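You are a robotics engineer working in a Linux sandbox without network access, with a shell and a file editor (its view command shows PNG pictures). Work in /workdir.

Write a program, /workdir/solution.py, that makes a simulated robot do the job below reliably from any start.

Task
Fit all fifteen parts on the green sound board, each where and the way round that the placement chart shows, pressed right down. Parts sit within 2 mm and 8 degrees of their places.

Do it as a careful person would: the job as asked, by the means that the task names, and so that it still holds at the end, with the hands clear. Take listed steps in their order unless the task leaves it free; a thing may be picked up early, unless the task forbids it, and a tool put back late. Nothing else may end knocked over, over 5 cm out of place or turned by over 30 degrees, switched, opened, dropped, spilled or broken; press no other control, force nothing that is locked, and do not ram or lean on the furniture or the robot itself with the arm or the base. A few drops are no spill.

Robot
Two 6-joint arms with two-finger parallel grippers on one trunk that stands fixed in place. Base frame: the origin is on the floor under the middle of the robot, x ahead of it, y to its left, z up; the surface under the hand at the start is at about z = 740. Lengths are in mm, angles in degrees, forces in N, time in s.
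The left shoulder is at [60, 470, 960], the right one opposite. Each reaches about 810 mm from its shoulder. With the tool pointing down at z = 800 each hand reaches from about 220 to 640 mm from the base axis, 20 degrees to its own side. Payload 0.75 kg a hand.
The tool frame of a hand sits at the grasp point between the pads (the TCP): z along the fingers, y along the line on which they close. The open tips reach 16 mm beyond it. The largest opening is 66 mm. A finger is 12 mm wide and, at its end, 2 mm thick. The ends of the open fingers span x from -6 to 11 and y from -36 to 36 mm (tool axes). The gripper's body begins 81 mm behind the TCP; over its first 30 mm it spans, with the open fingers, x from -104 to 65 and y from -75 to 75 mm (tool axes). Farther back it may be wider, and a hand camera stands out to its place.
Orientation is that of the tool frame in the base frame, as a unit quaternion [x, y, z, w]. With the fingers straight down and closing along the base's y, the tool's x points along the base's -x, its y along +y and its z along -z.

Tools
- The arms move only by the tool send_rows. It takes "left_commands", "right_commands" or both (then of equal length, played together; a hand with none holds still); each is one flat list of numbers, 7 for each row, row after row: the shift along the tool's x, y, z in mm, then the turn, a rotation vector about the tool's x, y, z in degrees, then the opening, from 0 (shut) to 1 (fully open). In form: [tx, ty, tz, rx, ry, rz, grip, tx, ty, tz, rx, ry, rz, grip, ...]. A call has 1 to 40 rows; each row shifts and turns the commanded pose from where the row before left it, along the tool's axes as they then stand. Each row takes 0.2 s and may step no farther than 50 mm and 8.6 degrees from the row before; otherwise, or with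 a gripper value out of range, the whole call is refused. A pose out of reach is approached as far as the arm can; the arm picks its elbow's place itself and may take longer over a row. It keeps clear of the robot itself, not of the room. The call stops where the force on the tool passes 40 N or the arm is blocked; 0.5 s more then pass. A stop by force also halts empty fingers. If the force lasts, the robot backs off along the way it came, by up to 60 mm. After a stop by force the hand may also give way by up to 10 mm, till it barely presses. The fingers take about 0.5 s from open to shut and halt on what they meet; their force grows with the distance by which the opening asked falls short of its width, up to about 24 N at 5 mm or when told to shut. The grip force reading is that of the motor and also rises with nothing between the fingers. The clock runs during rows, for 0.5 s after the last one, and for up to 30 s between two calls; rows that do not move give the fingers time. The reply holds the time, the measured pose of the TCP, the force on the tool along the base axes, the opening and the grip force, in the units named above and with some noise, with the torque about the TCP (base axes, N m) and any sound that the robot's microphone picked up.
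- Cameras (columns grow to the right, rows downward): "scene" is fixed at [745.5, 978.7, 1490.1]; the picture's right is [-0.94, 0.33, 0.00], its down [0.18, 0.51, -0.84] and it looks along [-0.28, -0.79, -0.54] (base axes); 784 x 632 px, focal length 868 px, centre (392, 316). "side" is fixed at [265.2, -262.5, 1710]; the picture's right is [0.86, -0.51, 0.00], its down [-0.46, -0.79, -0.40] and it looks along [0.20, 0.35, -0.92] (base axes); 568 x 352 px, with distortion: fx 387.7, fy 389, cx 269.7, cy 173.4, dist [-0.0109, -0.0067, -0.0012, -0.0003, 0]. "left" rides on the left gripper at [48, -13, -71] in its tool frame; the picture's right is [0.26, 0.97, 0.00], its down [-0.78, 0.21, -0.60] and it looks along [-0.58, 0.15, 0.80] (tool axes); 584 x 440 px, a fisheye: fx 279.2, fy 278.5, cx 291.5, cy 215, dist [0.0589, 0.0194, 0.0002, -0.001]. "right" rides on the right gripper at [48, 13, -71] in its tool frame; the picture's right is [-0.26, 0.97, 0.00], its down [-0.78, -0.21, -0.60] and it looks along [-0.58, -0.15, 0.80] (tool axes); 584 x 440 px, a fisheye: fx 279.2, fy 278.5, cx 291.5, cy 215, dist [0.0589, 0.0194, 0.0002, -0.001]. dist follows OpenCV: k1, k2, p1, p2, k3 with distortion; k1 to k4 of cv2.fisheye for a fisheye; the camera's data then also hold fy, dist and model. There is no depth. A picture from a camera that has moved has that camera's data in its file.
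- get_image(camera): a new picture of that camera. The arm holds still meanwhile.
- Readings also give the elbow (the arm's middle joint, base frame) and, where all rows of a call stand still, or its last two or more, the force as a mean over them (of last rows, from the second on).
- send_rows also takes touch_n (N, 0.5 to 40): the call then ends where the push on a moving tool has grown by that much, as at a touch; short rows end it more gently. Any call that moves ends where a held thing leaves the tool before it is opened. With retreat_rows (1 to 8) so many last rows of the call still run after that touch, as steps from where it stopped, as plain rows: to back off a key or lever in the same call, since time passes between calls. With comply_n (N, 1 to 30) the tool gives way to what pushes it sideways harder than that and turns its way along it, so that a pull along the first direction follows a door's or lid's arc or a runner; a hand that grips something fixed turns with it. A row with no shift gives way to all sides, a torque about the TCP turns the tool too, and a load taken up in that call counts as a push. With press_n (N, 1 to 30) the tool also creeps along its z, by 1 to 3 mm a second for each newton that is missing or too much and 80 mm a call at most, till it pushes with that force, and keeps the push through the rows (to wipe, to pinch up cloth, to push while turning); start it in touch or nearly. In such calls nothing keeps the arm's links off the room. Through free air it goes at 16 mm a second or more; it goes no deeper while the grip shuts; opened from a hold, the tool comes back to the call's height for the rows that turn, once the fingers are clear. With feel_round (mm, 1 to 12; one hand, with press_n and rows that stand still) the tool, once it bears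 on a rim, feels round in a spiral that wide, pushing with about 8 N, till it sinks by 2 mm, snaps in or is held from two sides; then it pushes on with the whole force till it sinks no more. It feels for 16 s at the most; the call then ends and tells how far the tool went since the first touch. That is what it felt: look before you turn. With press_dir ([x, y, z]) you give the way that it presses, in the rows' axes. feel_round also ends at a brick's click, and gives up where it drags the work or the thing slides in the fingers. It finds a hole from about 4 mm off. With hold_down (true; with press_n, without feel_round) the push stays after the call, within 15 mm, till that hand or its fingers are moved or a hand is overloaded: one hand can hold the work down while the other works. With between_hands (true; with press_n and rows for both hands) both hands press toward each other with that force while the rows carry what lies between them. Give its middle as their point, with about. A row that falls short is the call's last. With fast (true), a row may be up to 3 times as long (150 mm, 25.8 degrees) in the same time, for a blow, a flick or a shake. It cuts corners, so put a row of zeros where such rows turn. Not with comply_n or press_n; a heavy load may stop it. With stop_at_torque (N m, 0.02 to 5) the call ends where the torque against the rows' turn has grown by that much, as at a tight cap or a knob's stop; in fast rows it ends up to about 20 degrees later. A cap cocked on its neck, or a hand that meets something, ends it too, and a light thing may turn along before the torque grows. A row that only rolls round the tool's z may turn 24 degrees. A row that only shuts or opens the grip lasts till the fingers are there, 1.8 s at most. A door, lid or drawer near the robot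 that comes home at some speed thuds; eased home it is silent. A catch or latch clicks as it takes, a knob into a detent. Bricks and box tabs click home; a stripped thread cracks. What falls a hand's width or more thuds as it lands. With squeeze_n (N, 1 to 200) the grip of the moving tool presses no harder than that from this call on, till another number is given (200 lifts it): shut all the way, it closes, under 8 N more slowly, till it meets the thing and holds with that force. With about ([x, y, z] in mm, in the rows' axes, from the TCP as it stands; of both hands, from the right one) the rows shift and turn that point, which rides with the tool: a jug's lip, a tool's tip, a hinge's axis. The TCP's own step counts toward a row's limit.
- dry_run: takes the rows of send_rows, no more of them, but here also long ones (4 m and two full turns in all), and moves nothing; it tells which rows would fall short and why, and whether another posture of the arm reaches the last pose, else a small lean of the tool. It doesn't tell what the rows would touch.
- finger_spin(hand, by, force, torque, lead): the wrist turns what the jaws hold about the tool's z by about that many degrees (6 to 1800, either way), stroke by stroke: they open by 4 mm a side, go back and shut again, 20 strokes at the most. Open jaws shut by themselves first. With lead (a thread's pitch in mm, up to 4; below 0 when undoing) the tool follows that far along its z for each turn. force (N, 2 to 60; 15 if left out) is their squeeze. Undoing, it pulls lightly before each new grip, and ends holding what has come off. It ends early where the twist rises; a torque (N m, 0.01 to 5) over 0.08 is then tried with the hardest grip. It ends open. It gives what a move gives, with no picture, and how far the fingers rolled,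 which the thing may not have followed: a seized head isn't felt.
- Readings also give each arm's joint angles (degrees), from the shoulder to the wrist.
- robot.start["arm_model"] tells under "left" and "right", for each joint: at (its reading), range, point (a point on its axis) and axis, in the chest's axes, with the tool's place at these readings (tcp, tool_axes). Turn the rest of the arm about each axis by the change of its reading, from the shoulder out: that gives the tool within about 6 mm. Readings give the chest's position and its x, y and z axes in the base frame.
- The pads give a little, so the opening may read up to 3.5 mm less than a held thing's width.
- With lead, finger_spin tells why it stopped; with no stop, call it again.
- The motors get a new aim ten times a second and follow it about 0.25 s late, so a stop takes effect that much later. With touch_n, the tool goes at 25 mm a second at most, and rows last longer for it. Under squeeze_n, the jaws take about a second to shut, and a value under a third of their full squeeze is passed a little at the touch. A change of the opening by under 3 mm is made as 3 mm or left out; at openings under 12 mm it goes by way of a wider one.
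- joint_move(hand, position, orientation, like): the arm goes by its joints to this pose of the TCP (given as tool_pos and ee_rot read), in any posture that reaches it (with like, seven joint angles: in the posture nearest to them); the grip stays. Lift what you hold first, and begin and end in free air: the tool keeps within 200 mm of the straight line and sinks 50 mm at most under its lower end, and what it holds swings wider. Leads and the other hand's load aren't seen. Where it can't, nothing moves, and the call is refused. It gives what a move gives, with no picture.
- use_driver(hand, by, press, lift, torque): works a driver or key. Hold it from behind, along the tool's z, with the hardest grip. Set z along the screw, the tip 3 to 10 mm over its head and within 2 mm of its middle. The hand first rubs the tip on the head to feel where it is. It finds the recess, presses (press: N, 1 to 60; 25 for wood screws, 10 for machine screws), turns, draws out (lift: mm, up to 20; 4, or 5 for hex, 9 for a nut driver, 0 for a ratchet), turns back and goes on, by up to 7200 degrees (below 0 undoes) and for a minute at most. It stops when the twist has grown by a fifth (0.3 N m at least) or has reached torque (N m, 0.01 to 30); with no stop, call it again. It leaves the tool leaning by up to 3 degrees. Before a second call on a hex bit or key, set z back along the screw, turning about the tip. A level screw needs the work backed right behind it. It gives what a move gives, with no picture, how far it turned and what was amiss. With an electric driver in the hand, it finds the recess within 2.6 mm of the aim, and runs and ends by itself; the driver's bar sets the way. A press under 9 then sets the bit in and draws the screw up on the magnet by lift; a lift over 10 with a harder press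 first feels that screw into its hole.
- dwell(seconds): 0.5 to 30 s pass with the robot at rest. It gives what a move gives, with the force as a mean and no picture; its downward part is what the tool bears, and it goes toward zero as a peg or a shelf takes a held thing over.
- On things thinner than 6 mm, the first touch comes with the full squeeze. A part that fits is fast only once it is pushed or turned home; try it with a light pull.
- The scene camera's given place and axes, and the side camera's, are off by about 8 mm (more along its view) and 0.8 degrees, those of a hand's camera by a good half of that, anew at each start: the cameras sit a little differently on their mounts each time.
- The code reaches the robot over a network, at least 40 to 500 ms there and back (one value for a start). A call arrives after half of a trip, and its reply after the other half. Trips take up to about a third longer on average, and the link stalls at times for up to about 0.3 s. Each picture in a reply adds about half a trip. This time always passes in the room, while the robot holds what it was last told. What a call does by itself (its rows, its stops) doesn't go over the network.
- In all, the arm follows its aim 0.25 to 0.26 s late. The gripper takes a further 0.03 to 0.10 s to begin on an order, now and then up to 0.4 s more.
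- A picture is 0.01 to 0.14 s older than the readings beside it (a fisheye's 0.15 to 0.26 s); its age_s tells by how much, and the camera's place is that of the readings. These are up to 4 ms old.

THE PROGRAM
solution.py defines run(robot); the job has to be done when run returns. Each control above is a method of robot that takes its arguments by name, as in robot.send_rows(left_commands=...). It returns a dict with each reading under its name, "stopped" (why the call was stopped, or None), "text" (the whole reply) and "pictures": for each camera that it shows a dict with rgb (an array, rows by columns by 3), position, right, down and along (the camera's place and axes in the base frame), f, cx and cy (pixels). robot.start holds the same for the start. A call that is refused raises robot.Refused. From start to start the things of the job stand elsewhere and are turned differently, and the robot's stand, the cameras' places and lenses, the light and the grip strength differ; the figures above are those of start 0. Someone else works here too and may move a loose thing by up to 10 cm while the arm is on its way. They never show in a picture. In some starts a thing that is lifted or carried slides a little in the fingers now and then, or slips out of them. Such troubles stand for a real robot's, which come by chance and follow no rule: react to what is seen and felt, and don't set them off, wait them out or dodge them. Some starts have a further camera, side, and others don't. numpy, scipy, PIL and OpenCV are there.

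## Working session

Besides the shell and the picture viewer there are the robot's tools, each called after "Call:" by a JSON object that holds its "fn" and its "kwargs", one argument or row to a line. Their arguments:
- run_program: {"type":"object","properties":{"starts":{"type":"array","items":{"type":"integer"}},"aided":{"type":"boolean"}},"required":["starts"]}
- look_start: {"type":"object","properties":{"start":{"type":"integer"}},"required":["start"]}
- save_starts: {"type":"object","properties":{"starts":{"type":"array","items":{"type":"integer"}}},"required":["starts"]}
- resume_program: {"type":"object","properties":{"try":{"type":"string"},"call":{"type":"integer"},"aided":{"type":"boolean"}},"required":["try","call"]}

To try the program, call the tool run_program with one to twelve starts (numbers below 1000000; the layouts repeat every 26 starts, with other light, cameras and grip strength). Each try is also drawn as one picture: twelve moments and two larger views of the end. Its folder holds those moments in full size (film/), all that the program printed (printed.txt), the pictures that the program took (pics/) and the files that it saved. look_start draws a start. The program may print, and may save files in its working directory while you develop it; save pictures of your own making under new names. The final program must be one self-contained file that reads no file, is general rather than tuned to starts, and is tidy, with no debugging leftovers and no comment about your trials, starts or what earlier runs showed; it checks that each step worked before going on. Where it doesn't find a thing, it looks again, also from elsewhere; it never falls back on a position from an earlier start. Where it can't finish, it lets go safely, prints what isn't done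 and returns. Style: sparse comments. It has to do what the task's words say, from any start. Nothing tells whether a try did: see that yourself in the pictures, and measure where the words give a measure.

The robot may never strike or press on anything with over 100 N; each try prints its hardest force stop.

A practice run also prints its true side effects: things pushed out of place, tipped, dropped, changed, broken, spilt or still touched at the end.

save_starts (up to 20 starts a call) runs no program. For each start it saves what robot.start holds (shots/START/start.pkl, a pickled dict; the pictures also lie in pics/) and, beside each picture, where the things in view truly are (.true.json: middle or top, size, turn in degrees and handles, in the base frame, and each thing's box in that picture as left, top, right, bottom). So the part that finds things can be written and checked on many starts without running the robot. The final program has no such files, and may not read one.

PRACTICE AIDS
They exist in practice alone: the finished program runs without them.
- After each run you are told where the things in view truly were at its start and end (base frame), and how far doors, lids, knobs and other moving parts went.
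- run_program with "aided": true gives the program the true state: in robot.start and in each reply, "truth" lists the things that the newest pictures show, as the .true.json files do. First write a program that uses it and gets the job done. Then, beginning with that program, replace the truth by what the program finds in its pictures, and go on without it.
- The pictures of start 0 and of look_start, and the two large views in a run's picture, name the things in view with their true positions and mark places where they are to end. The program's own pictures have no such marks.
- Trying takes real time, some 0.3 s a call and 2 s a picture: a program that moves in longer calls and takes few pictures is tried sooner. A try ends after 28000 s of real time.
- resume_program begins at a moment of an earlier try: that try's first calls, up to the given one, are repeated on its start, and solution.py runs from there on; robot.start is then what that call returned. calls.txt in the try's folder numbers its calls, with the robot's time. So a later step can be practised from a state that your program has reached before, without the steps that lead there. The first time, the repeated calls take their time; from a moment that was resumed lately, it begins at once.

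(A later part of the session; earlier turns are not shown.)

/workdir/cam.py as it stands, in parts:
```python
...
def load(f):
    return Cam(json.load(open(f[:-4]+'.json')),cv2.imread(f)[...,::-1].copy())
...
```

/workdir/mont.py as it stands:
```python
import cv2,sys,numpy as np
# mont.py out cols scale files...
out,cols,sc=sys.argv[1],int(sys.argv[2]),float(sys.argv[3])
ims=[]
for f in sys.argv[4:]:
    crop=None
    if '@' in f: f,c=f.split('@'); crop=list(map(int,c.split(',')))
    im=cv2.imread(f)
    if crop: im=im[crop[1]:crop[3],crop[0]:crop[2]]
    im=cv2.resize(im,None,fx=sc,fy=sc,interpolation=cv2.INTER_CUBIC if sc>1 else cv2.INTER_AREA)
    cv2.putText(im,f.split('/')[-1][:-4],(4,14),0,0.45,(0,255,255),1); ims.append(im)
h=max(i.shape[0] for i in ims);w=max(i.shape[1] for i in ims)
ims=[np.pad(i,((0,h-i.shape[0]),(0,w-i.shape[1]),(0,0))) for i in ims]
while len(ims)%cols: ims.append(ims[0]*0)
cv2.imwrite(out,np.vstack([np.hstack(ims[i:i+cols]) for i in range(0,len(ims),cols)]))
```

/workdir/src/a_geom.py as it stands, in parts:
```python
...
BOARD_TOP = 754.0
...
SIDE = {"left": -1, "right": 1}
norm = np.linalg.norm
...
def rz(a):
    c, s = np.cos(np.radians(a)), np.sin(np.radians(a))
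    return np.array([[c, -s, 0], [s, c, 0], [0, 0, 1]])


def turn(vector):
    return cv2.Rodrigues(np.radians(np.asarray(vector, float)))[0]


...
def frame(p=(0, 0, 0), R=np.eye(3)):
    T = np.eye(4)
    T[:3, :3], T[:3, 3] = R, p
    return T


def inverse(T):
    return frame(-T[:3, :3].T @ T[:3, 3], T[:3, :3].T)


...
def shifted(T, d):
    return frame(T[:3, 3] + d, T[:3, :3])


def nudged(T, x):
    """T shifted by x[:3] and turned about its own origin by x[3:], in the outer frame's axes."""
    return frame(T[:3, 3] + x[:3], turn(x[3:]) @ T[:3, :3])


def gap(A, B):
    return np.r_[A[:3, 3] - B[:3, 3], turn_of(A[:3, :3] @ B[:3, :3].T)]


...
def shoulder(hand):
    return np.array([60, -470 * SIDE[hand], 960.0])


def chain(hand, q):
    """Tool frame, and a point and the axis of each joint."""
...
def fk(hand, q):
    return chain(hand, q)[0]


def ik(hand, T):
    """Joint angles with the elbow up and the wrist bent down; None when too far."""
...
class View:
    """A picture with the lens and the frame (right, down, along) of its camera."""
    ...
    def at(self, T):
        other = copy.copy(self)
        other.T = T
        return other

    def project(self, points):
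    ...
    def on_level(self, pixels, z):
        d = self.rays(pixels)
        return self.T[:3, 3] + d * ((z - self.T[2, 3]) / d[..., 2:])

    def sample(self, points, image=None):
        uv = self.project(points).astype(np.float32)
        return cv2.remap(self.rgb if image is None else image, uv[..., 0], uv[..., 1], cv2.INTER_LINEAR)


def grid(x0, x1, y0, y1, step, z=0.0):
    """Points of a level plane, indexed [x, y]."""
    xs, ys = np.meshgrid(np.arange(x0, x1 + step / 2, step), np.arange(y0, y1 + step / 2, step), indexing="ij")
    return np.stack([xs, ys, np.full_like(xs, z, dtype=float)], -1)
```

Call:
{"fn": "run_program", "kwargs": {
  "starts": [0,2,13,21],
  "aided": true
}}

```text
start 0: the program ran to its end; ended at 174 s after 193 calls; force stops 0; side effects: none; picture: runs/019_start0/film.png
truly, at the start (base frame, mm): buzzer middle [490.0, 264.0, 749.0], turned -2.0 degrees; power jack middle [636.0, -32.0, 745.0], turned 77.0 degrees; relay middle [332.0, -81.0, 748.0], turned 80.0 degrees; terminal block middle [557.0, 265.0, 746.0], turned 180.0 degrees; terminal block middle [473.0, 27.0, 758.0], turned -168.0 degrees; film capacitor middle [650.0, -228.0, 744.0], turned 150.0 degrees; choke coil middle [400.0, -265.0, 747.0], turned 159.0 degrees; volume control middle [622.0, 41.0, 747.0], turned -57.0 degrees; audio transformer middle [397.0, -166.0, 749.0], turned 146.0 degrees; small capacitor middle [606.0, 288.0, 746.0], turned 165.0 degrees; small capacitor middle [588.0, -306.0, 746.0], turned 51.0 degrees; voice module middle [588.0, -235.0, 762.0], turned -90.0 degrees; large capacitor middle [377.0, 263.0, 749.0], turned 170.0 degrees; large capacitor middle [410.0, -49.0, 749.0], turned -45.0 degrees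; amplifier module middle [340.0, -32.0, 747.0], turned -64.0 degrees; minus key middle [456.0, 400.0, 755.0], turned -109.0 degrees
truly, at the end (base frame, mm): buzzer middle [490.0, 264.0, 749.0], turned -2.0 degrees; power jack middle [636.0, -32.0, 745.0], turned 77.0 degrees; relay middle [332.0, -81.0, 748.0], turned 80.0 degrees; terminal block middle [557.0, 265.0, 746.0], turned 180.0 degrees; terminal block middle [473.0, 27.0, 758.0], turned -168.0 degrees; film capacitor middle [650.0, -228.0, 744.0], turned 150.0 degrees; choke coil middle [400.0, -265.0, 747.0], turned 159.0 degrees; volume control middle [622.0, 41.0, 747.0], turned -57.0 degrees; audio transformer middle [397.0, -166.0, 749.0], turned 146.0 degrees; small capacitor middle [606.0, 288.0, 746.0], turned 165.0 degrees; small capacitor middle [588.0, -306.0, 746.0], turned 51.0 degrees; voice module middle [588.0, -235.0, 762.0], turned -90.0 degrees; large capacitor middle [377.0, 263.0, 749.0], turned 170.0 degrees; large capacitor middle [410.0, -49.0, 749.0], turned -45.0 degrees; amplifier module middle [340.0, -32.0, 747.0], turned -64.0 degrees; clear key middle [456.0, 450.0, 755.0], turned -16.0 degrees
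[528.  -24.5 754. ]

start 2: the program ran to its end; ended at 212 s after 192 calls; force stops 0; side effects: none; picture: runs/019_start2/film.png
truly, at the start (base frame, mm): buzzer middle [429.0, -76.0, 748.0], turned 91.0 degrees; power jack middle [321.0, -40.0, 745.0], turned -138.0 degrees; relay middle [383.0, 216.0, 748.0], turned -83.0 degrees; terminal block middle [617.0, 286.0, 746.0], turned -168.0 degrees; terminal block middle [567.0, 314.0, 746.0], turned 68.0 degrees; film capacitor middle [340.0, -1.0, 744.0], turned 81.0 degrees; choke coil middle [621.0, -319.0, 747.0], turned 157.0 degrees; volume control middle [519.0, 256.0, 747.0], turned 25.0 degrees; audio transformer middle [499.0, -336.0, 749.0], turned 144.0 degrees; small capacitor middle [580.0, 108.0, 746.0], turned -179.0 degrees; small capacitor middle [639.0, 66.0, 746.0], turned 62.0 degrees; voice module middle [639.0, -218.0, 762.0], turned -90.0 degrees; large capacitor middle [436.0, 306.0, 749.0], turned -62.0 degrees; large capacitor middle [302.0, -204.0, 749.0], turned -30.0 degrees; amplifier module middle [424.0, -154.0, 747.0], turned 31.0 degrees; pink parts tray middle [522.0, 170.0, 746.0], turned -90.0 degrees
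truly, at the end (base frame, mm): buzzer middle [429.0, -76.0, 748.0], turned 91.0 degrees; power jack middle [321.0, -40.0, 745.0], turned -138.0 degrees; relay middle [383.0, 216.0, 748.0], turned -83.0 degrees; terminal block middle [617.0, 286.0, 746.0], turned -168.0 degrees; terminal block middle [567.0, 314.0, 746.0], turned 68.0 degrees; film capacitor middle [340.0, -1.0, 744.0], turned 81.0 degrees; choke coil middle [621.0, -319.0, 747.0], turned 157.0 degrees; volume control middle [519.0, 256.0, 747.0], turned 25.0 degrees; audio transformer middle [499.0, -336.0, 749.0], turned 144.0 degrees; small capacitor middle [580.0, 108.0, 746.0], turned -179.0 degrees; small capacitor middle [639.0, 66.0, 746.0], turned 62.0 degrees; voice module middle [639.0, -218.0, 762.0], turned -90.0 degrees; large capacitor middle [436.0, 306.0, 749.0], turned -62.0 degrees; large capacitor middle [302.0, -204.0, 749.0], turned -30.0 degrees; amplifier module middle [424.0, -154.0, 747.0], turned 31.0 degrees; clear key middle [456.0, 450.0, 755.0], turned -16.0 degrees
[526.5  -3.5 754. ]

start 13: the program ran to its end; ended at 202 s after 192 calls; force stops 0; side effects: none; picture: runs/019_start13/film.png
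truly, at the start (base frame, mm): buzzer middle [644.0, 168.0, 749.0], turned 43.0 degrees; power jack middle [442.0, -236.0, 749.0], turned 155.0 degrees; relay middle [634.0, 48.0, 748.0], turned 129.0 degrees; terminal block middle [528.0, 332.0, 746.0], turned -22.0 degrees; terminal block middle [537.0, 130.0, 756.0], turned 87.0 degrees; film capacitor middle [304.0, 110.0, 744.0], turned -85.0 degrees; choke coil middle [320.0, 64.0, 747.0], turned -108.0 degrees; volume control middle [389.0, 64.0, 747.0], turned 90.0 degrees; audio transformer middle [595.0, -327.0, 749.0], turned 142.0 degrees; small capacitor middle [382.0, 14.0, 746.0], turned -100.0 degrees; small capacitor middle [408.0, -306.0, 746.0], turned -116.0 degrees; voice module middle [606.0, -239.0, 762.0], turned -91.0 degrees; large capacitor middle [484.0, 281.0, 749.0], turned -10.0 degrees; large capacitor middle [468.0, 69.0, 765.0], turned 172.0 degrees; amplifier module middle [326.0, -144.0, 747.0], turned -145.0 degrees; minus key middle [456.0, 400.0, 755.0], turned -109.0 degrees
truly, at the end (base frame, mm): buzzer middle [644.0, 168.0, 749.0], turned 43.0 degrees; power jack middle [442.0, -236.0, 749.0], turned 155.0 degrees; relay middle [634.0, 48.0, 748.0], turned 129.0 degrees; terminal block middle [528.0, 332.0, 746.0], turned -22.0 degrees; terminal block middle [537.0, 130.0, 756.0], turned 87.0 degrees; film capacitor middle [304.0, 110.0, 744.0], turned -85.0 degrees; choke coil middle [320.0, 64.0, 747.0], turned -108.0 degrees; volume control middle [389.0, 64.0, 747.0], turned 90.0 degrees; audio transformer middle [595.0, -327.0, 749.0], turned 142.0 degrees; small capacitor middle [382.0, 14.0, 746.0], turned -100.0 degrees; small capacitor middle [408.0,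 -306.0, 746.0], turned -116.0 degrees; voice module middle [606.0, -239.0, 762.0], turned -91.0 degrees; large capacitor middle [484.0, 281.0, 749.0], turned -10.0 degrees; large capacitor middle [468.0, 69.0, 765.0], turned 172.0 degrees; amplifier module middle [326.0, -144.0, 747.0], turned -145.0 degrees; clear key middle [456.0, 450.0, 755.0], turned -16.0 degrees
[522.  -8. 754.]

start 21: the program ran to its end; ended at 205 s after 195 calls; force stops 0; side effects: none; picture: runs/019_start21/film.png
truly, at the start (base frame, mm): buzzer middle [616.0, 255.0, 749.0], turned 3.0 degrees; power jack middle [386.0, -111.0, 745.0], turned 131.0 degrees; relay middle [568.0, 296.0, 748.0], turned 128.0 degrees; terminal block middle [393.0, 155.0, 746.0], turned 56.0 degrees; terminal block middle [387.0, -173.0, 746.0], turned -102.0 degrees; film capacitor middle [427.0, -56.0, 744.0], turned 154.0 degrees; choke coil middle [588.0, -301.0, 747.0], turned -73.0 degrees; volume control middle [385.0, 82.0, 747.0], turned -134.0 degrees; audio transformer middle [274.0, -69.0, 749.0], turned -160.0 degrees; small capacitor middle [364.0, 21.0, 746.0], turned 29.0 degrees; small capacitor middle [357.0, -21.0, 746.0], turned 34.0 degrees; voice module middle [588.0, -235.0, 762.0], turned -90.0 degrees; large capacitor middle [310.0, 140.0, 749.0], turned -167.0 degrees; large capacitor middle [358.0, -298.0, 749.0], turned 75.0 degrees; amplifier module middle [566.0, -350.0, 747.0], turned -167.0 degrees; pink parts tray middle [542.0, 188.0, 746.0], turned -89.0 degrees
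truly, at the end (base frame, mm): buzzer middle [616.0, 255.0, 749.0], turned 3.0 degrees; power jack middle [386.0, -111.0, 745.0], turned 131.0 degrees; relay middle [568.0, 296.0, 748.0], turned 128.0 degrees; terminal block middle [393.0, 155.0, 746.0], turned 56.0 degrees; terminal block middle [387.0, -173.0, 746.0], turned -102.0 degrees; film capacitor middle [427.0, -56.0, 744.0], turned 154.0 degrees; choke coil middle [588.0, -301.0, 747.0], turned -73.0 degrees; volume control middle [385.0, 82.0, 747.0], turned -134.0 degrees; audio transformer middle [274.0, -69.0, 749.0], turned -160.0 degrees; small capacitor middle [364.0, 21.0, 746.0], turned 29.0 degrees; small capacitor middle [357.0, -21.0, 746.0], turned 34.0 degrees; voice module middle [588.0, -235.0, 762.0], turned -90.0 degrees; large capacitor middle [310.0, 140.0, 749.0], turned -167.0 degrees; large capacitor middle [358.0, -298.0, 749.0], turned 75.0 degrees; amplifier module middle [566.0, -350.0, 747.0], turned -167.0 degrees; clear key middle [456.0, 450.0, 755.0], turned -16.0 degrees
[508.5 -26.  754. ]
```

```bash
cd /workdir; cd runs/019_start2; python ../../mont.py /tmp/m.png 5 0.53 $(ls pics/*right.png | tail -n +2 | sed -n '1~2p' | head -15)
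```

```text
(no output)
```

View /tmp/m.png

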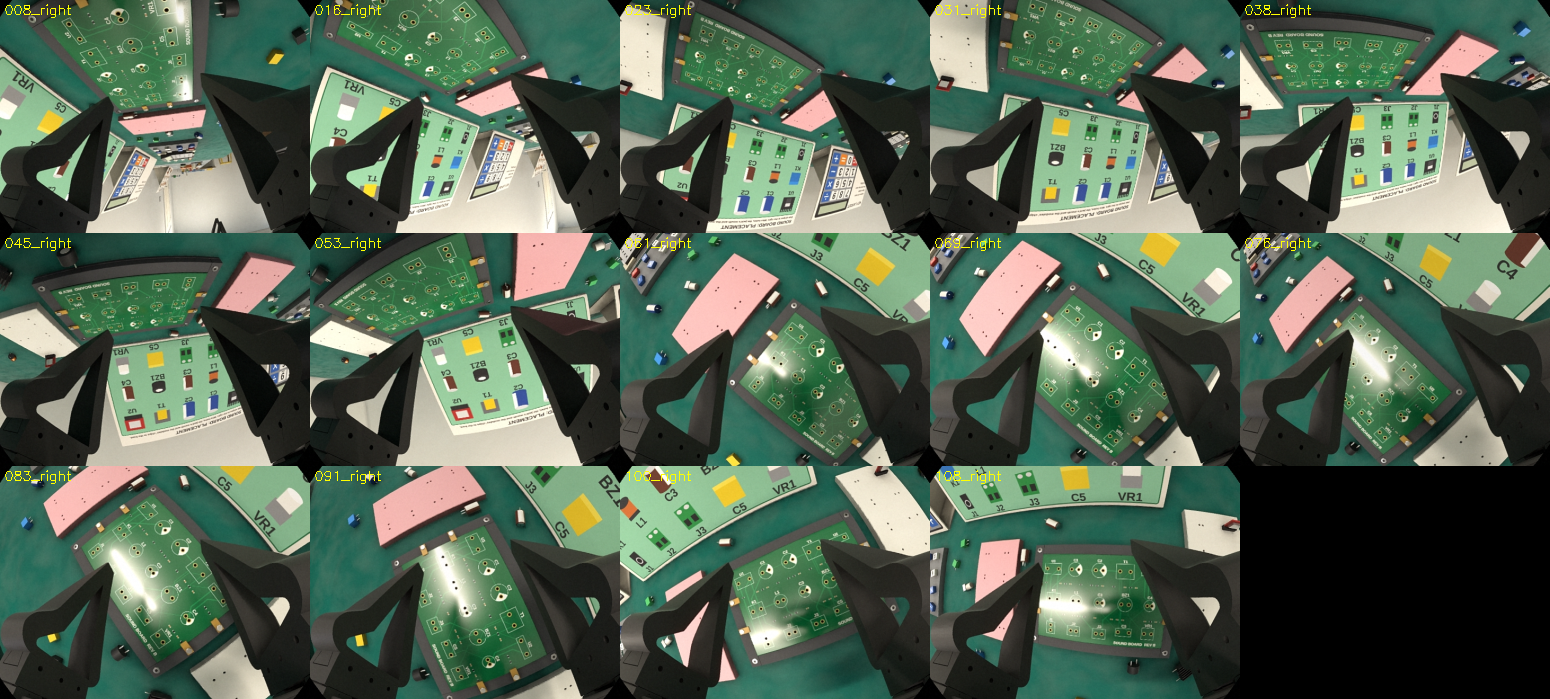

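```bash
cd /workdir && cat > src/b_board.py <<'E'


# ---------------------------------------------------------------- the board
# Board and part frames: x away from the robot, y to the left, z up; the origin is on the board's top.

SLOTS = {
    "U1": ("amplifier", 40, 71), "C1": ("large cap", 40, 37), "C2": ("large cap", 40, 3),
    "T1": ("transformer", 40, -32), "U2": ("voice module", 40, -68),
    "K1": ("relay", -4, 67), "L1": ("choke", -4, 33), "C3": ("small cap", -4, 0),
    "BZ1": ("buzzer", -4, -34), "C4": ("small cap", -4, -67),
    "J1": ("jack", -47, 69), "J2": ("terminal", -47, 34), "J3": ("terminal", -47, -2),
    "C5": ("film cap", -42, -35), "VR1": ("volume", -42, -68),
}
PITCH = {"amplifier": 18, "large cap": 10, "transformer": 14, "voice module": 18, "relay": 12, "choke": 8,
         "small cap": 6, "buzzer": 10, "jack": 8, "terminal": 8, "film cap": 15, "volume": 10}


def pin_places(kind):
    half = (X if kind == "jack" else Y) * PITCH[kind] / 2
    return np.array([-half, half])


HOLES = np.vstack([pin_places(kind) + [x, y, 0] for kind, x, y in SLOTS.values()])


def spot_board(view):
    """Rough frame of the green board in its dark holder, and how well it matches."""
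    step, n = 3, 81
    points = grid(180, 920, -620, 520, step, BOARD_TOP)
    r, g, b = view.sample(points, cv2.blur(view.rgb, (2, 2))).astype(np.float32).transpose(2, 0, 1)
    leafy, green = np.clip((g - b) / (g + 10), 0, .4), np.clip((g - r) / (g + 10), 0, .4)
    offsets = (np.indices((n, n)).transpose(1, 2, 0) - n // 2) * step
    best = (0, None)
    for yaw in range(-30, 31, 3):
        outside = (abs(offsets @ rz(yaw)[:2, :2]) - [62, 90]).max(-1)
        zones = [outside < 0, (outside >= 0) & (outside < 14), (outside >= 14) & (outside < 25)]
        inner, rim, around = [(m / m.sum()).astype(np.float32) for m in zones]
        score = cv2.matchTemplate(leafy, inner - (rim + around) / 2, cv2.TM_CCORR)
        score += cv2.matchTemplate(green, (inner + around) / 2 - rim, cv2.TM_CCORR)
        i, j = np.unravel_index(score.argmax(), score.shape)
        if score[i, j] > best[0]:
            best = (score[i, j], frame(points[i + n // 2, j + n // 2], rz(yaw)))
    return best


def hole_pattern(step):
    r = norm(grid(-2.1, 2.1, -2.1, 2.1, step), axis=-1)
    return (np.exp(-((r - 2) / .7) ** 2) - np.exp(-r ** 2)).astype(np.float32)


def peak(score):
    """Place of the maximum from the middle of the map, in cells; None at the border."""
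    i, j = np.unravel_index(score.argmax(), score.shape)
    if not (0 < i < score.shape[0] - 1 and 0 < j < score.shape[1] - 1):
        return None
    fine = [(a - c) / (2 * (a - 2 * b + c) - 1e-9) for a, b, c in (score[i - 1:i + 2, j], score[i, j - 1:j + 2])]
    return np.array([i, j]) + fine - (np.array(score.shape) - 1) / 2


def match_marks(view, marks, patterns, step, reach, least):
    """The marks whose pattern shows near its expected place, and their pixels."""
    red = view.rgb[..., 0].astype(np.float32)
    found, pixels = [], []
    for mark, pattern in zip(marks, patterns):
        half = (len(pattern) - 1) * step / 2 + step * round(reach / step)
        window = grid(-half, half, -half, half, step) + mark
        if not view.sample(window[::4, ::4], view.free).all():
            continue
        score = cv2.matchTemplate(view.sample(window, red), pattern, cv2.TM_CCOEFF_NORMED)
        offset = peak(score) if score.max() > least else None
        if offset is not None:
            found.append(mark)
            pixels.append(view.project(mark + np.r_[offset * step, 0]))
    return np.reshape(found, (-1, 3)), np.reshape(pixels, (-1, 2))


def resect(view, points, pixels, spread, noise=.3):
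    """Move the camera, by about spread (mm, degrees) at most, till the points fall on the pixels."""
    def misfit(x):
        d = (view.at(nudged(view.T, x)).project(points) - pixels) / noise
        d *= np.sqrt(np.log1p((d * d).sum(1) / 4) * 4 / ((d * d).sum(1) + 1e-9))[:, None]
        return np.r_[d.ravel(), x / np.repeat(spread, 3)]
    return view.at(nudged(view.T, least_squares(misfit, np.zeros(6), method="lm").x))


def find_holes(view):
    """From a camera frame that is centimetres off: the view put right, the holes seen and their pixels."""
    points = grid(-120, 120, -150, 150, .6)
    score = cv2.matchTemplate(view.sample(points, view.rgb[..., 0].astype(np.float32)), hole_pattern(.6),
                              cv2.TM_CCOEFF_NORMED)
    i, j = np.nonzero((score == cv2.dilate(score, np.ones((7, 7)))) & (score > .6))
    keep = np.argsort(-score[i, j])[:70]
    spots = points[i[keep] + 3, j[keep] + 3] + [.3, .3, 0]
    if len(spots) < 8:
        return None
    pixels, guesses = view.project(spots), []
    for yaw, scale in itertools.product(np.arange(-10, 10.1, 2), np.arange(.88, 1.13, .04)):
        model = HOLES @ rz(yaw).T * scale
        d = (spots[:, None] - model[None]).reshape(-1, 3)
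        votes = np.histogram2d(d[:, 0], d[:, 1], 120, [[-60, 60]] * 2)[0]
        votes = cv2.GaussianBlur(votes, (0, 0), 1.6)
        a, b = np.unravel_index(votes.argmax(), votes.shape)
        guesses.append((votes[a, b], model + [a - 59.5, b - 59.5, 0]))
    best = (0, None)
    for _, model in sorted(guesses, key=lambda g: -g[0])[:6]:
        d, trial = norm(model[:, None] - spots[None], axis=2), view
        for limit in (3, 2.5, 2.5, 2, 1.5, 1):
            near = d.min(1) < limit
            if near.sum() < 6:
                break
            trial = resect(view, HOLES[near], pixels[d.argmin(1)[near]], (30, 6), limit / 1.5)
            d = norm(HOLES[:, None] - trial.on_level(pixels, 0)[None], axis=2)
        count = (d.min(1) < .8).sum()
        if count > best[0]:
            best = (count, trial)
    if best[0] < 12:
        return None
    view = best[1]
    for _ in range(2):
        holes, pixels = match_marks(view, HOLES, [hole_pattern(.15)] * len(HOLES), .15, 1, .65)
        if len(holes) < 10:
            return None
        view = resect(view, holes, pixels, (30, 6))
    return view, holes, pixels
E
cat > dev.py <<'E'
import pickle,time,sys,glob,json,os
for _f in sorted(glob.glob('/workdir/src/[a-y]_*.py')): exec(compile(open(_f).read(),_f,'exec'))
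np.set_printoptions(precision=2,suppress=True,linewidth=200)
def loadview(f):
    d=json.load(open(f[:-4]+'.json'));d['rgb']=cv2.imread(f)[...,::-1].copy();return View(d)
def save(im,f='/tmp/m.png'): cv2.imwrite(f,np.ascontiguousarray(np.clip(im,0,255).astype(np.uint8)[...,::-1]))
def tile(ims,cols):
    h=max(i.shape[0] for i in ims);w=max(i.shape[1] for i in ims)
    ims=[np.pad(i,((0,h-i.shape[0]),(0,w-i.shape[1]),(0,0))) for i in ims]
    while len(ims)%cols: ims.append(ims[0]*0)
    return np.vstack([np.hstack(ims[i:i+cols]) for i in range(0,len(ims),cols)])
E
cat > /tmp/a.py <<'E'
exec(open('/workdir/dev.py').read())
out={}
for s in (0,2,13,21):
    b,L=pickle.load(open(f'runs/019_start{s}/log.pkl','rb'))
    B=frame([522,-20,754.]);res=[];t0=time.time();line=''
    for k,e in enumerate(L):
        if e[0]!='pic':continue
        v=View(e[2]);f=find_holes(v.at(inverse(B)@v.T))
        if f is None: line+=' --';continue
        w,H,px=f;r=np.sqrt(((w.project(H)-px)**2).mean())
        line+=' %d/%.2f'%(len(H),r)
        res.append(dict(h=e[1],T=v.T,Tb=w.T,H=H,px=px,mv=L[k-1],f=v.f,c=v.c,k=v.k))
    print(s,line,time.time()-t0);out[s]=(L[0],res,[e for e in L if e[0]=='move'])
pickle.dump(out,open('cal.pkl','wb'))
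E
python /tmp/a.py
```

```text
0  22/0.09 22/0.12 -- 22/0.08 25/0.09 -- -- 17/0.07 -- 15/0.07 15/0.09 17/0.06 25/0.09 15/0.08 28/0.09 27/0.07 27/0.08 25/0.06 27/0.08 30/0.14 19/0.10 20/0.16 30/0.11 20/0.06 25/0.07 26/0.11 24/0.08 22/0.09 19/0.08 24/0.14 23/0.09 23/0.09 28/0.09 23/0.08 24/0.07 26/0.10 22/0.06 23/0.07 25/0.07 27/0.08 24/0.09 16/0.15 28/0.07 27/0.06 27/0.08 27/0.07 30/0.08 18/0.09 25/0.11 26/0.12 23/0.18 25/0.09 24/0.06 25/0.07 26/0.07 27/0.06 53.61094617843628
2  29/0.11 30/0.12 24/0.09 27/0.09 30/0.11 29/0.06 30/0.08 29/0.09 29/0.08 23/0.13 25/0.11 25/0.10 29/0.10 23/0.10 26/0.06 28/0.06 28/0.07 30/0.06 22/0.07 30/0.07 28/0.06 28/0.06 28/0.07 23/0.07 24/0.07 28/0.07 28/0.09 19/0.09 23/0.16 22/0.10 27/0.09 25/0.13 28/0.12 29/0.07 29/0.09 26/0.10 23/0.09 26/0.08 30/0.08 30/0.08 28/0.12 24/0.10 27/0.07 30/0.08 30/0.07 27/0.06 30/0.06 26/0.07 19/0.08 19/0.13 21/0.08 27/0.07 21/0.12 28/0.07 28/0.07 25/0.17 56.64164161682129
13  29/0.12 28/0.12 27/0.08 27/0.12 30/0.08 28/0.09 29/0.09 28/0.09 23/0.14 27/0.10 29/0.09 28/0.08 22/0.15 27/0.09 28/0.07 26/0.06 25/0.08 28/0.08 30/0.06 21/0.09 30/0.08 30/0.09 28/0.08 23/0.14 28/0.07 24/0.08 24/0.08 22/0.08 22/0.07 21/0.11 23/0.06 24/0.12 27/0.09 28/0.09 29/0.09 27/0.10 29/0.08 25/0.06 26/0.08 27/0.09 23/0.09 19/0.08 29/0.07 30/0.05 30/0.06 28/0.07 30/0.07 28/0.06 30/0.06 30/0.06 23/0.08 27/0.07 22/0.08 26/0.09 25/0.07 24/0.06 50.0614652633667
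21  27/0.13 27/0.15 19/0.09 29/0.09 26/0.09 19/0.12 20/0.10 24/0.14 21/0.09 19/0.11 -- -- 28/0.08 21/0.11 26/0.06 28/0.06 28/0.06 26/0.07 29/0.08 22/0.07 26/0.09 25/0.09 25/0.08 22/0.08 27/0.07 26/0.09 26/0.08 25/0.09 27/0.10 25/0.09 25/0.10 28/0.11 30/0.09 24/0.08 25/0.08 24/0.08 25/0.11 25/0.07 27/0.09 24/0.07 22/0.10 -- 30/0.07 29/0.07 28/0.06 21/0.22 26/0.08 30/0.07 24/0.13 23/0.09 27/0.10 23/0.07 26/0.14 19/0.21 18/0.07 24/0.08 44.28653120994568
```

```bash
cd /workdir && cat > cal1.py <<'E'
exec(open('/workdir/dev.py').read())
D=pickle.load(open('cal.pkl','rb'))
def mount(h):
    s=SIDE[h];R=np.array([[-s*.2562,.9666,0],[-.7757,-s*.2056,-.5967],[-.5767,-s*.1528,.8025]]).T
    u,_,v=np.linalg.svd(R);return frame([48,13*s,-71],u@v)
def torque(h,q):
    T,P,A=chain(h,q);e,w=P[2],P[3]
    ms=[((P[1]+e)/2,.8,1),((e+w)/2,.75,2),(w+T[:3,2]*70,1.0,5)]
    t=np.zeros(6)
    for c,m,j in ms:
        t[:j+1]+=(np.cross(c-P,[0,0,-9.81*m/1000])*A).sum(1)[:j+1]
    return t
def fit(s,use,verbose=True):
    st,res,mv=D[s]
    for r in res:
        h=r['h'];r['q']=ik(h,r['T']@inverse(mount(h)));r['tau']=torque(h,r['q'])
        r['e']=r['mv'][3]-r['q']
        i=[k for k,m in enumerate(mv) if m is r['mv'] or (m[1]==h and np.array_equal(m[3],r['mv'][3]) and m[4]['time_s']==r['mv'][4]['time_s'])][0]
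        r['dir']=np.sign(r['mv'][2]-mv[i-1][2])
    names=[('off',6,5),('mnt',6,np.r_[5,5,5,.5,.5,.5]),('sag',6,2),('base',6,np.r_[5,5,5,1,1,1]),('back',6,1),('gain',6,.05),('sgn',6,1),('sin',12,1),('len',3,3)]
    names=[n for n in names if n[0] in use];n1=sum(n[1] for n in names)
    sig=np.concatenate([np.ones(n[1])*n[2] for n in names])
    def par(x):
        o={};i=0
        for n,k,_ in names:o[n]=x[i:i+k];i+=k
        return o
    def cam(r,p):
        q=r['q']+p['off']
        if 'sag' in p:q=q+p['sag']*r['tau']
        if 'back' in p:q=q+p['back']*r['dir']
        if 'sgn' in p:q=q+p['sgn']*np.tanh(r['tau']/.1)
        if 'gain' in p:q=q+p['gain']*r['q']
        if 'sin' in p:q=q+p['sin'][:6]*np.sin(np.radians(r['q']))+p['sin'][6:]*np.cos(np.radians(r['q']))
        T,P,A=chain(r['h'],q)
        if 'len' in p:T=shifted(T,p['len'][0]*(P[2]-P[1])/305+p['len'][1]*(P[3]-P[2])/300)
        T=T@nudged(mount(r['h']),p['mnt'])
        if 'base' in p:
            S=frame(shoulder(r['h']));T=S@frame(p['base'][:3],turn(p['base'][3:]))@inverse(S)@T
        return T
    def err(x):
        B=frame([522+x[0],-20+x[1],754],rz(x[2]));ps={'left':par(x[3:3+n1]),'right':par(x[3+n1:])}
        E=[]
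        for r in res:
            Bp=cam(r,ps[r['h']])@inverse(r['Tb']);E.append(gap(Bp,B))
        return np.array(E)
    sol=least_squares(lambda x:np.r_[(err(x)/[.3,.3,.3,.1,.1,.1]).ravel(),x[3:]/np.tile(sig,2)],np.zeros(3+2*n1),method='lm',max_nfev=12*(3+2*n1))
    E=err(sol.x);print(s,use,'rms',E.std(0),'board',sol.x[:3])
    if verbose:
        for h,x in (('left',sol.x[3:3+n1]),('right',sol.x[3+n1:])):print('   ',h,*[f'{k} {v}' for k,v in par(x).items()])
    return E,res
if __name__=='__main__':
    for use in (('off','mnt'),('off','mnt','sag'),('off','mnt','sag','back'),('off','mnt','sag','base'),('off','mnt','sag','gain'),('off','mnt','sag','sgn'),('off','mnt','sag','sin')):
        fit(2,use)
E
time python cal1.py
```

```text
2 ('off', 'mnt') rms [0.31 0.48 0.51 0.27 0.14 0.18] board [5.02 9.65 1.14]
    left off [ 0.23  0.15  0.09 -4.18  0.88  1.56] mnt [-0.39  1.42 -3.15 -0.33  0.36 -0.03]
    right off [ 2.22  0.6  -0.19 -3.06 -5.02  2.46] mnt [ 1.78  0.42 -4.45  0.14 -0.25  0.03]
2 ('off', 'mnt', 'sag') rms [0.37 0.42 0.5  0.26 0.14 0.18] board [5.15 9.67 1.13]
    left off [ 0.23  0.46 -0.13 -4.18  0.88  1.56] mnt [-0.42  1.41 -3.18 -0.33  0.36 -0.03] sag [ 0.   -0.03  0.04  0.01  0.03  0.  ]
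    right off [ 2.22  0.46  0.46 -3.07 -4.94  2.47] mnt [ 1.66  0.43 -4.23  0.14 -0.26  0.02] sag [ 0.    0.01 -0.17  0.23 -0.14  0.  ]
2 ('off', 'mnt', 'sag', 'back') rms [0.36 0.42 0.46 0.26 0.14 0.18] board [5.1  9.63 1.13]
    left off [ 0.23  0.35  0.18 -4.19  0.88  1.57] mnt [-0.45  1.43 -3.21 -0.33  0.35 -0.03] sag [ 0.   -0.02 -0.04  0.01  0.05  0.  ] back [ 0.   -0.01 -0.01 -0.    0.01  0.04]
    right off [ 2.22  0.62  0.55 -3.09 -4.96  2.49] mnt [ 1.61  0.45 -4.27  0.13 -0.26  0.02] sag [ 0.   -0.   -0.19  0.23 -0.08  0.  ] back [-0.01  0.03 -0.01  0.01  0.01  0.02]
2 ('off', 'mnt', 'sag', 'base') rms [0.26 0.33 0.27 0.1  0.12 0.08] board [6.05 9.06 0.91]
    left off [ 0.11  0.22 -0.35 -4.    0.78  1.29] mnt [-0.26  1.55 -2.89 -0.37  0.37 -0.03] sag [ 0.   -0.02  0.13  0.03  0.05  0.  ] base [ 0.12 -2.2   1.46  0.26 -0.07 -0.  ]
    right off [ 2.02  0.62  0.18 -2.76 -5.06  2.66] mnt [ 1.34  0.54 -3.89  0.12 -0.24  0.03] sag [ 0.   -0.   -0.01  0.27 -0.27  0.  ] base [-0.12  2.2   1.54 -0.39 -0.5   0.08]
2 ('off', 'mnt', 'sag', 'gain') rms [0.33 0.46 0.48 0.25 0.14 0.17] board [5.18 9.48 1.12]
    left off [ 0.17 -0.73  0.83 -4.2   1.01  1.58] mnt [-0.51  1.43 -2.86 -0.33  0.36 -0.03] sag [ 0.    0.15 -0.19 -0.24  0.05  0.  ] gain [ 0.   -0.01 -0.   -0.   -0.    0.  ]
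    right off [ 2.18  1.81 -1.57 -3.08 -5.02  2.48] mnt [ 1.66  0.41 -4.01  0.14 -0.26  0.03] sag [ 0.   -0.24  0.27 -0.23 -0.16  0.  ] gain [ 0.    0.02  0.   -0.    0.    0.  ]
2 ('off', 'mnt', 'sag', 'sgn') rms [0.36 0.42 0.51 0.25 0.14 0.17] board [5.13 9.54 1.14]
    left off [ 0.25  0.34  0.3  -4.21  0.56  1.6 ] mnt [-0.48  1.37 -3.22 -0.31  0.33 -0.03] sag [ 0.   -0.01 -0.08 -0.35 -0.88  0.  ] sgn [0.   0.01 0.01 0.09 0.62 0.  ]
    right off [ 2.21  0.41  0.45 -3.07 -4.83  2.46] mnt [ 1.66  0.41 -4.19  0.15 -0.25  0.03] sag [ 0.    0.02 -0.16 -0.07  0.08  0.  ] sgn [ 0.    0.02  0.02  0.09 -0.19  0.  ]
2 ('off', 'mnt', 'sag', 'sin') rms [0.27 0.38 0.48 0.24 0.14 0.18] board [5.17 9.7  1.15]
    left off [ 0.3  -2.66  1.54 -4.26  0.07  1.6 ] mnt [-0.47  1.42 -2.97 -0.33  0.36 -0.03] sag [ 0.    0.22 -0.18 -0.28 -0.14  0.  ] sin [ 0.01 -0.12 -0.73 -0.19  0.62  0.06 -0.09  1.19 -0.33  0.05  0.66  0.05]
    right off [ 0.12  2.14  0.69 -3.48 -5.92  2.5 ] mnt [ 1.62  0.42 -4.05  0.15 -0.26  0.03] sag [ 0.    0.02 -0.18  0.06 -0.03  0.  ] sin [ 1.58 -1.22 -0.19 -0.11  0.79  0.04  1.44 -1.25 -0.11  0.43  0.67  0.03]
real	1m20.740s
user	1m20.608s
sys	0m0.226s
```

```bash
cd /workdir && cat > /tmp/a.py <<'E'
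exec(open('/workdir/cal1.py').read().split("if __name__")[0])
for s in (0,13,21):
    fit(s,('off','mnt'));E,res=fit(s,('off','mnt','base'))
E,res=fit(2,('off','mnt'))
for e,r in list(zip(E,res))[:28]: print(r['q'].round(0),e,len(r['H']))
E
time python /tmp/a.py
```

```text
Traceback (most recent call last):
  File "/tmp/a.py", line 3, in <module>
    fit(s,('off','mnt'));E,res=fit(s,('off','mnt','base'))
    ~~~^^^^^^^^^^^^^^^^^
  File "<string>", line 16, in fit
  File "<string>", line 7, in torque
  File "/workdir/src/a_geom.py", line 96, in chain
    R1 = rz(s * q[0])
                ~^^^
TypeError: 'NoneType' object is not subscriptable

real	0m1.597s
user	0m1.289s
sys	0m0.377s
```

```bash
cd /workdir && cat > /tmp/a.py <<'E'
exec(open('/workdir/cal1.py').read().split("if __name__")[0])
i6=[0,1,3,4,5,6]
for s in D:
    st,res,mv=D[s]
    for h in SIDE:
        E=[gap(frame(m[4][h+'_tool_pos'],Rotation.from_quat(m[4][h+'_ee_rot']).as_matrix()),fk(h,np.array(m[4][h+'_joint angles'])[i6])) for m in mv if m[1]==h]
        F=[gap(r['T']@inverse(mount(h)),fk(h,np.array(r['mv'][4][h+'_joint angles'])[i6])) for r in res if r['h']==h]
        print(s,h,'tool-fk',np.mean(E,0),np.std(E,0),'cam-fk',np.mean(F,0),np.std(F,0))
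    print(st[1]['chest position'])
E
time python /tmp/a.py
```

```text
0 left tool-fk [ 0.05  0.    0.05 -0.02  0.02  0.03] [0.28 0.27 0.47 0.07 0.08 0.08] cam-fk [ 1.44  0.24  0.53 -0.06 -0.05  0.09] [1.26 1.26 1.18 0.12 0.16 0.15]
0 right tool-fk [ 0.02 -0.04 -0.01  0.03  0.   -0.04] [0.27 0.3  0.37 0.06 0.08 0.07] cam-fk [ 1.06  0.16  0.19  0.01 -0.04  0.02] [1.02 0.78 1.27 0.17 0.21 0.13]
[0.1, 0.1, 960.1]
2 left tool-fk [ 0.04 -0.07  0.01 -0.03  0.01  0.04] [0.25 0.28 0.45 0.07 0.07 0.06] cam-fk [-0.17 -0.97  0.24 -0.08 -0.01 -0.07] [1.7  1.43 1.04 0.17 0.2  0.19]
2 right tool-fk [ 0.02  0.02 -0.    0.02  0.02 -0.05] [0.3  0.3  0.35 0.07 0.07 0.06] cam-fk [-0.38 -0.61  0.05  0.01 -0.02 -0.13] [0.98 0.91 0.8  0.13 0.15 0.13]
[-0.0, 0.0, 960.1]
13 left tool-fk [-0.02  0.02 -0.07 -0.    0.02  0.02] [0.27 0.26 0.33 0.06 0.07 0.06] cam-fk [-0.46 -0.57  0.21  0.07  0.06  0.  ] [1.41 0.89 0.96 0.16 0.18 0.17]
13 right tool-fk [-0.07  0.02 -0.01  0.01  0.03 -0.01] [0.27 0.27 0.41 0.06 0.08 0.07] cam-fk [-0.41 -0.27  0.23  0.12  0.03 -0.09] [1.43 1.13 0.78 0.14 0.19 0.23]
[-0.1, -0.1, 960.0]
21 left tool-fk [-0.04 -0.01 -0.1  -0.01  0.01  0.02] [0.27 0.28 0.37 0.06 0.06 0.07] cam-fk [ 0.68  0.82  0.21 -0.03  0.1   0.06] [1.26 1.   0.83 0.12 0.17 0.17]
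21 right tool-fk [ 0.15  0.   -0.05  0.02 -0.01 -0.04] [0.21 0.26 0.36 0.06 0.07 0.07] cam-fk [ 0.73  0.63  0.03  0.    0.08 -0.06] [0.59 0.71 0.65 0.12 0.11 0.15]
[0.0, 0.0, 960.1]
real	0m1.482s
user	0m1.475s
sys	0m0.210s
```

```bash
cd /workdir && python - <<'E'
s=open('cal1.py').read()
s=s.replace("h=r['h'];r['q']=ik(h,r['T']@inverse(mount(h)));","""h=r['h'];S=st[1];bias=st[2][h]['position']-(frame(S[h+'_tool_pos'],Rotation.from_quat(S[h+'_ee_rot']).as_matrix())@mount(h))[:3,3]
        r['q']=polish(h,np.array(r['mv'][4][h+'_joint angles'])[[0,1,3,4,5,6]],shifted(r['T'],-bias)@inverse(mount(h)));""")
s=s.replace("def fit(","""def polish(h,q0,T):
    q=q0.copy()
    for _ in range(3):
        F,P,A=chain(h,q);J=np.vstack([np.radians(np.cross(A,F[:3,3]-P)).T/.1,A.T/.02,np.eye(6)/.3])
        q=q+np.linalg.lstsq(J,np.r_[gap(T,F)/np.repeat([.1,.02],3),(q0-q)/.3],rcond=None)[0]
    return q
def fit(""")
open('cal1.py','w').write(s)
E
time python /dev/stdin <<'E'
exec(open('/workdir/cal1.py').read().split("if __name__")[0])
for s in (0,13,21,2):
    fit(s,('off','mnt'));E,res=fit(s,('off','mnt','base'))
E,res=fit(2,('off','mnt'))
for e,r in list(zip(E,res))[:28]: print(r['q'].round(0),e,len(r['H']))
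E
```

```text
0 ('off', 'mnt') rms [1.28 1.37 1.99 0.34 0.21 0.17] board [4.4  7.32 1.18]
    left off [-1.77 -0.22 -0.12  2.38  2.07  3.04] mnt [-0.92  2.08 -3.48 -0.08 -0.29 -0.05]
    right off [-0.29 -0.16  0.1   3.24 -2.58 -1.72] mnt [ 4.83 -2.17 -7.1  -0.03 -0.43  0.01]
0 ('off', 'mnt', 'base') rms [1.3  1.3  1.95 0.24 0.21 0.1 ] board [3.24 6.76 1.07]
    left off [-1.56 -0.12 -0.25  2.12  2.1   3.01] mnt [-0.99  2.19 -3.31 -0.09 -0.26 -0.05] base [ 0.08  1.63 -0.32 -0.38  0.29  0.06]
    right off [-0.2  -1.46  0.25  3.07 -2.38 -1.6 ] mnt [ 4.78 -2.24 -6.82 -0.05 -0.47  0.01] base [-0.08 -1.63 -3.63 -0.4   0.8  -0.01]
13 ('off', 'mnt') rms [0.2  0.19 0.22 0.06 0.06 0.05] board [ 1.42 -4.15 -0.54]
    left off [ 1.12  0.12 -0.31 -1.58 -1.58  2.16] mnt [-4.94 -0.58  5.67  0.21 -0.35 -0.01]
    right off [-0.45  0.03  0.04 -0.4   0.69 -2.53] mnt [-2.05 -1.12 -4.    0.01  0.06 -0.02]
13 ('off', 'mnt', 'base') rms [0.17 0.16 0.21 0.05 0.05 0.04] board [ 1.57 -3.86 -0.6 ]
    left off [ 1.   -0.19 -0.2  -1.66 -1.51  2.02] mnt [-4.95 -0.48  5.37  0.19 -0.35 -0.  ] base [-0.09 -0.64 -1.31 -0.01  0.22 -0.04]
    right off [-0.44  0.24  0.07 -0.33  0.66 -2.46] mnt [-2.11 -1.07 -4.24 -0.01  0.07 -0.02] base [ 0.09  0.64 -0.07  0.05 -0.24 -0.02]
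21 ('off', 'mnt') rms [0.21 0.22 0.3  0.08 0.11 0.05] board [ 3.03 -4.36 -0.27]
    left off [ 0.19  0.24 -0.76  0.71 -0.74  2.07] mnt [ 0.94 -2.26 -2.39 -0.   -0.04 -0.  ]
    right off [-0.08  0.13  0.11 -1.72 -0.1   1.76] mnt [-2.33  0.43 -0.53  0.03  0.01  0.01]
21 ('off', 'mnt', 'base') rms [0.17 0.15 0.22 0.06 0.07 0.03] board [ 2.75 -4.47 -0.46]
    left off [ 0.17  0.15 -0.74  0.62 -0.7   1.89] mnt [ 0.94 -2.18 -2.65 -0.03 -0.03 -0.  ] base [-0.01 -0.2  -0.68 -0.1   0.16 -0.01]
    right off [-0.02  0.66  0.2  -1.53 -0.18  2.  ] mnt [-2.43  0.65 -0.9  -0.02  0.02  0.01] base [ 0.01  0.2   0.34  0.1  -0.62 -0.  ]
2 ('off', 'mnt') rms [0.31 0.48 0.51 0.26 0.14 0.18] board [ 5.31 10.39  1.13]
    left off [ 0.21  0.1   0.13 -4.18  0.89  1.55] mnt [-0.37  1.42 -3.29 -0.33  0.35 -0.03]
    right off [ 2.2   0.6  -0.14 -3.06 -5.05  2.45] mnt [ 1.8   0.41 -4.59  0.15 -0.25  0.03]
2 ('off', 'mnt', 'base') rms [0.24 0.38 0.28 0.1  0.12 0.08] board [6.36 9.63 0.92]
    left off [ 0.11  0.09  0.13 -4.    0.81  1.31] mnt [-0.26  1.54 -2.96 -0.37  0.36 -0.03] base [ 0.11 -2.03  1.98  0.29 -0.06 -0.  ]
    right off [ 2.    0.07  0.19 -2.76 -5.12  2.61] mnt [ 1.39  0.51 -3.96  0.13 -0.25  0.03] base [-0.11  2.03  1.14 -0.7  -0.19  0.08]
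2 ('off', 'mnt') rms [0.31 0.48 0.51 0.26 0.14 0.18] board [ 5.31 10.39  1.13]
    left off [ 0.21  0.1   0.13 -4.18  0.89  1.55] mnt [-0.37  1.42 -3.29 -0.33  0.35 -0.03]
    right off [ 2.2   0.6  -0.14 -3.06 -5.05  2.45] mnt [ 1.8   0.41 -4.59  0.15 -0.25  0.03]
[ 34.  48.  64.  30.  57. -73.] [-0.1   0.18 -0.92  0.36  0.16  0.15] 29
[ 34.  48.  64.  30.  57. -73.] [ 0.02 -0.22 -1.1   0.37  0.17  0.13] 30
[ 42.  44.  68.  16.  44. -33.] [-0.03 -0.43 -0.98  0.23  0.1   0.13] 24
[ 37.  33.  90.  20.  28. -32.] [ 0.03 -1.29 -1.41  0.12  0.19  0.15] 27
[49. 40. 67.  0. 59.  0.] [ 0.42 -0.3  -0.16  0.18  0.04  0.15] 30
[45. 40. 67. -1. 53.  4.] [ 0.29 -0.64 -0.23  0.16  0.09  0.15] 29
[45. 40. 68. -1. 52.  4.] [ 0.35 -0.66 -0.41  0.22  0.11  0.12] 30
[51. 37. 72. -8. 55. 26.] [ 0.35 -0.69  0.12  0.2   0.13  0.16] 29
[ 54.  38.  81. -23.  32.  39.] [ 0.51 -0.24  0.67  0.25 -0.06  0.2 ] 29
[ 52.  26. 104. -43.  17.  57.] [ 0.28  0.54  1.26  0.4  -0.12  0.21] 23
[ 55.  40.  79. -32.  41.  62.] [-0.27  0.47  0.79  0.31  0.02  0.28] 25
[ 55.  40.  79. -32.  41.  61.] [-0.24  0.46  0.53  0.41  0.09  0.26] 25
[ 59.  64.  30. -32.  72.  70.] [-0.31 -0.27  1.14  0.25 -0.05  0.09] 29
[ 62.  47.  67. -45.  50.  82.] [-0.64  0.65  0.33  0.35  0.13  0.3 ] 23
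[ 45.  57.  45.   6.  40. 171.] [ 0.14 -0.51 -0.    0.1   0.15 -0.02] 26
[ 41.  53.  58.  15.  32. 158.] [-0.02 -0.74 -0.56  0.16  0.1   0.05] 28
[ 41.  52.  59.  15.  32. 158.] [ 0.05 -0.51 -0.48  0.2   0.16  0.06] 28
[ 40.  53.  51.  19.  43. 150.] [ 0.13 -0.03 -0.21  0.2   0.14  0.07] 30
[ 35.  49.  65.  38.  28. 129.] [-0.11 -0.22 -0.91  0.35  0.02  0.17] 22
[ 37.  49.  59.  40.  50. 114.] [-0.02  0.27 -0.28  0.28  0.24  0.16] 30
[ 36.  44.  79.  56.  27. 105.] [-0.55  0.23 -0.31  0.37  0.16  0.27] 28
[ 36.  44.  79.  54.  27. 106.] [-0.38  0.56 -0.22  0.37  0.26  0.27] 28
[ 35.  54.  57.  51.  43. 104.] [-0.1   0.91 -0.39  0.52  0.16  0.19] 28
[ 52.  52.  62. -52.  49. -96.] [-0.44  0.22  0.69  0.32  0.12  0.31] 23
[ 54.  62.  38. -43.  68. -99.] [-0.1  -0.2   0.74  0.31  0.    0.16] 24
[  47.   49.   59.  -31.   43. -128.] [ 0.31 -0.75 -0.08  0.22  0.06  0.12] 28
[  47.   50.   58.  -30.   44. -129.] [ 0.32 -0.45 -0.02  0.24  0.03  0.08] 28
[  49.   55.   54.  -10.   28. -166.] [ 0.11 -1.05  0.75  0.06 -0.06 -0.09] 19
real	0m58.449s
user	0m58.495s
sys	0m0.136s
```

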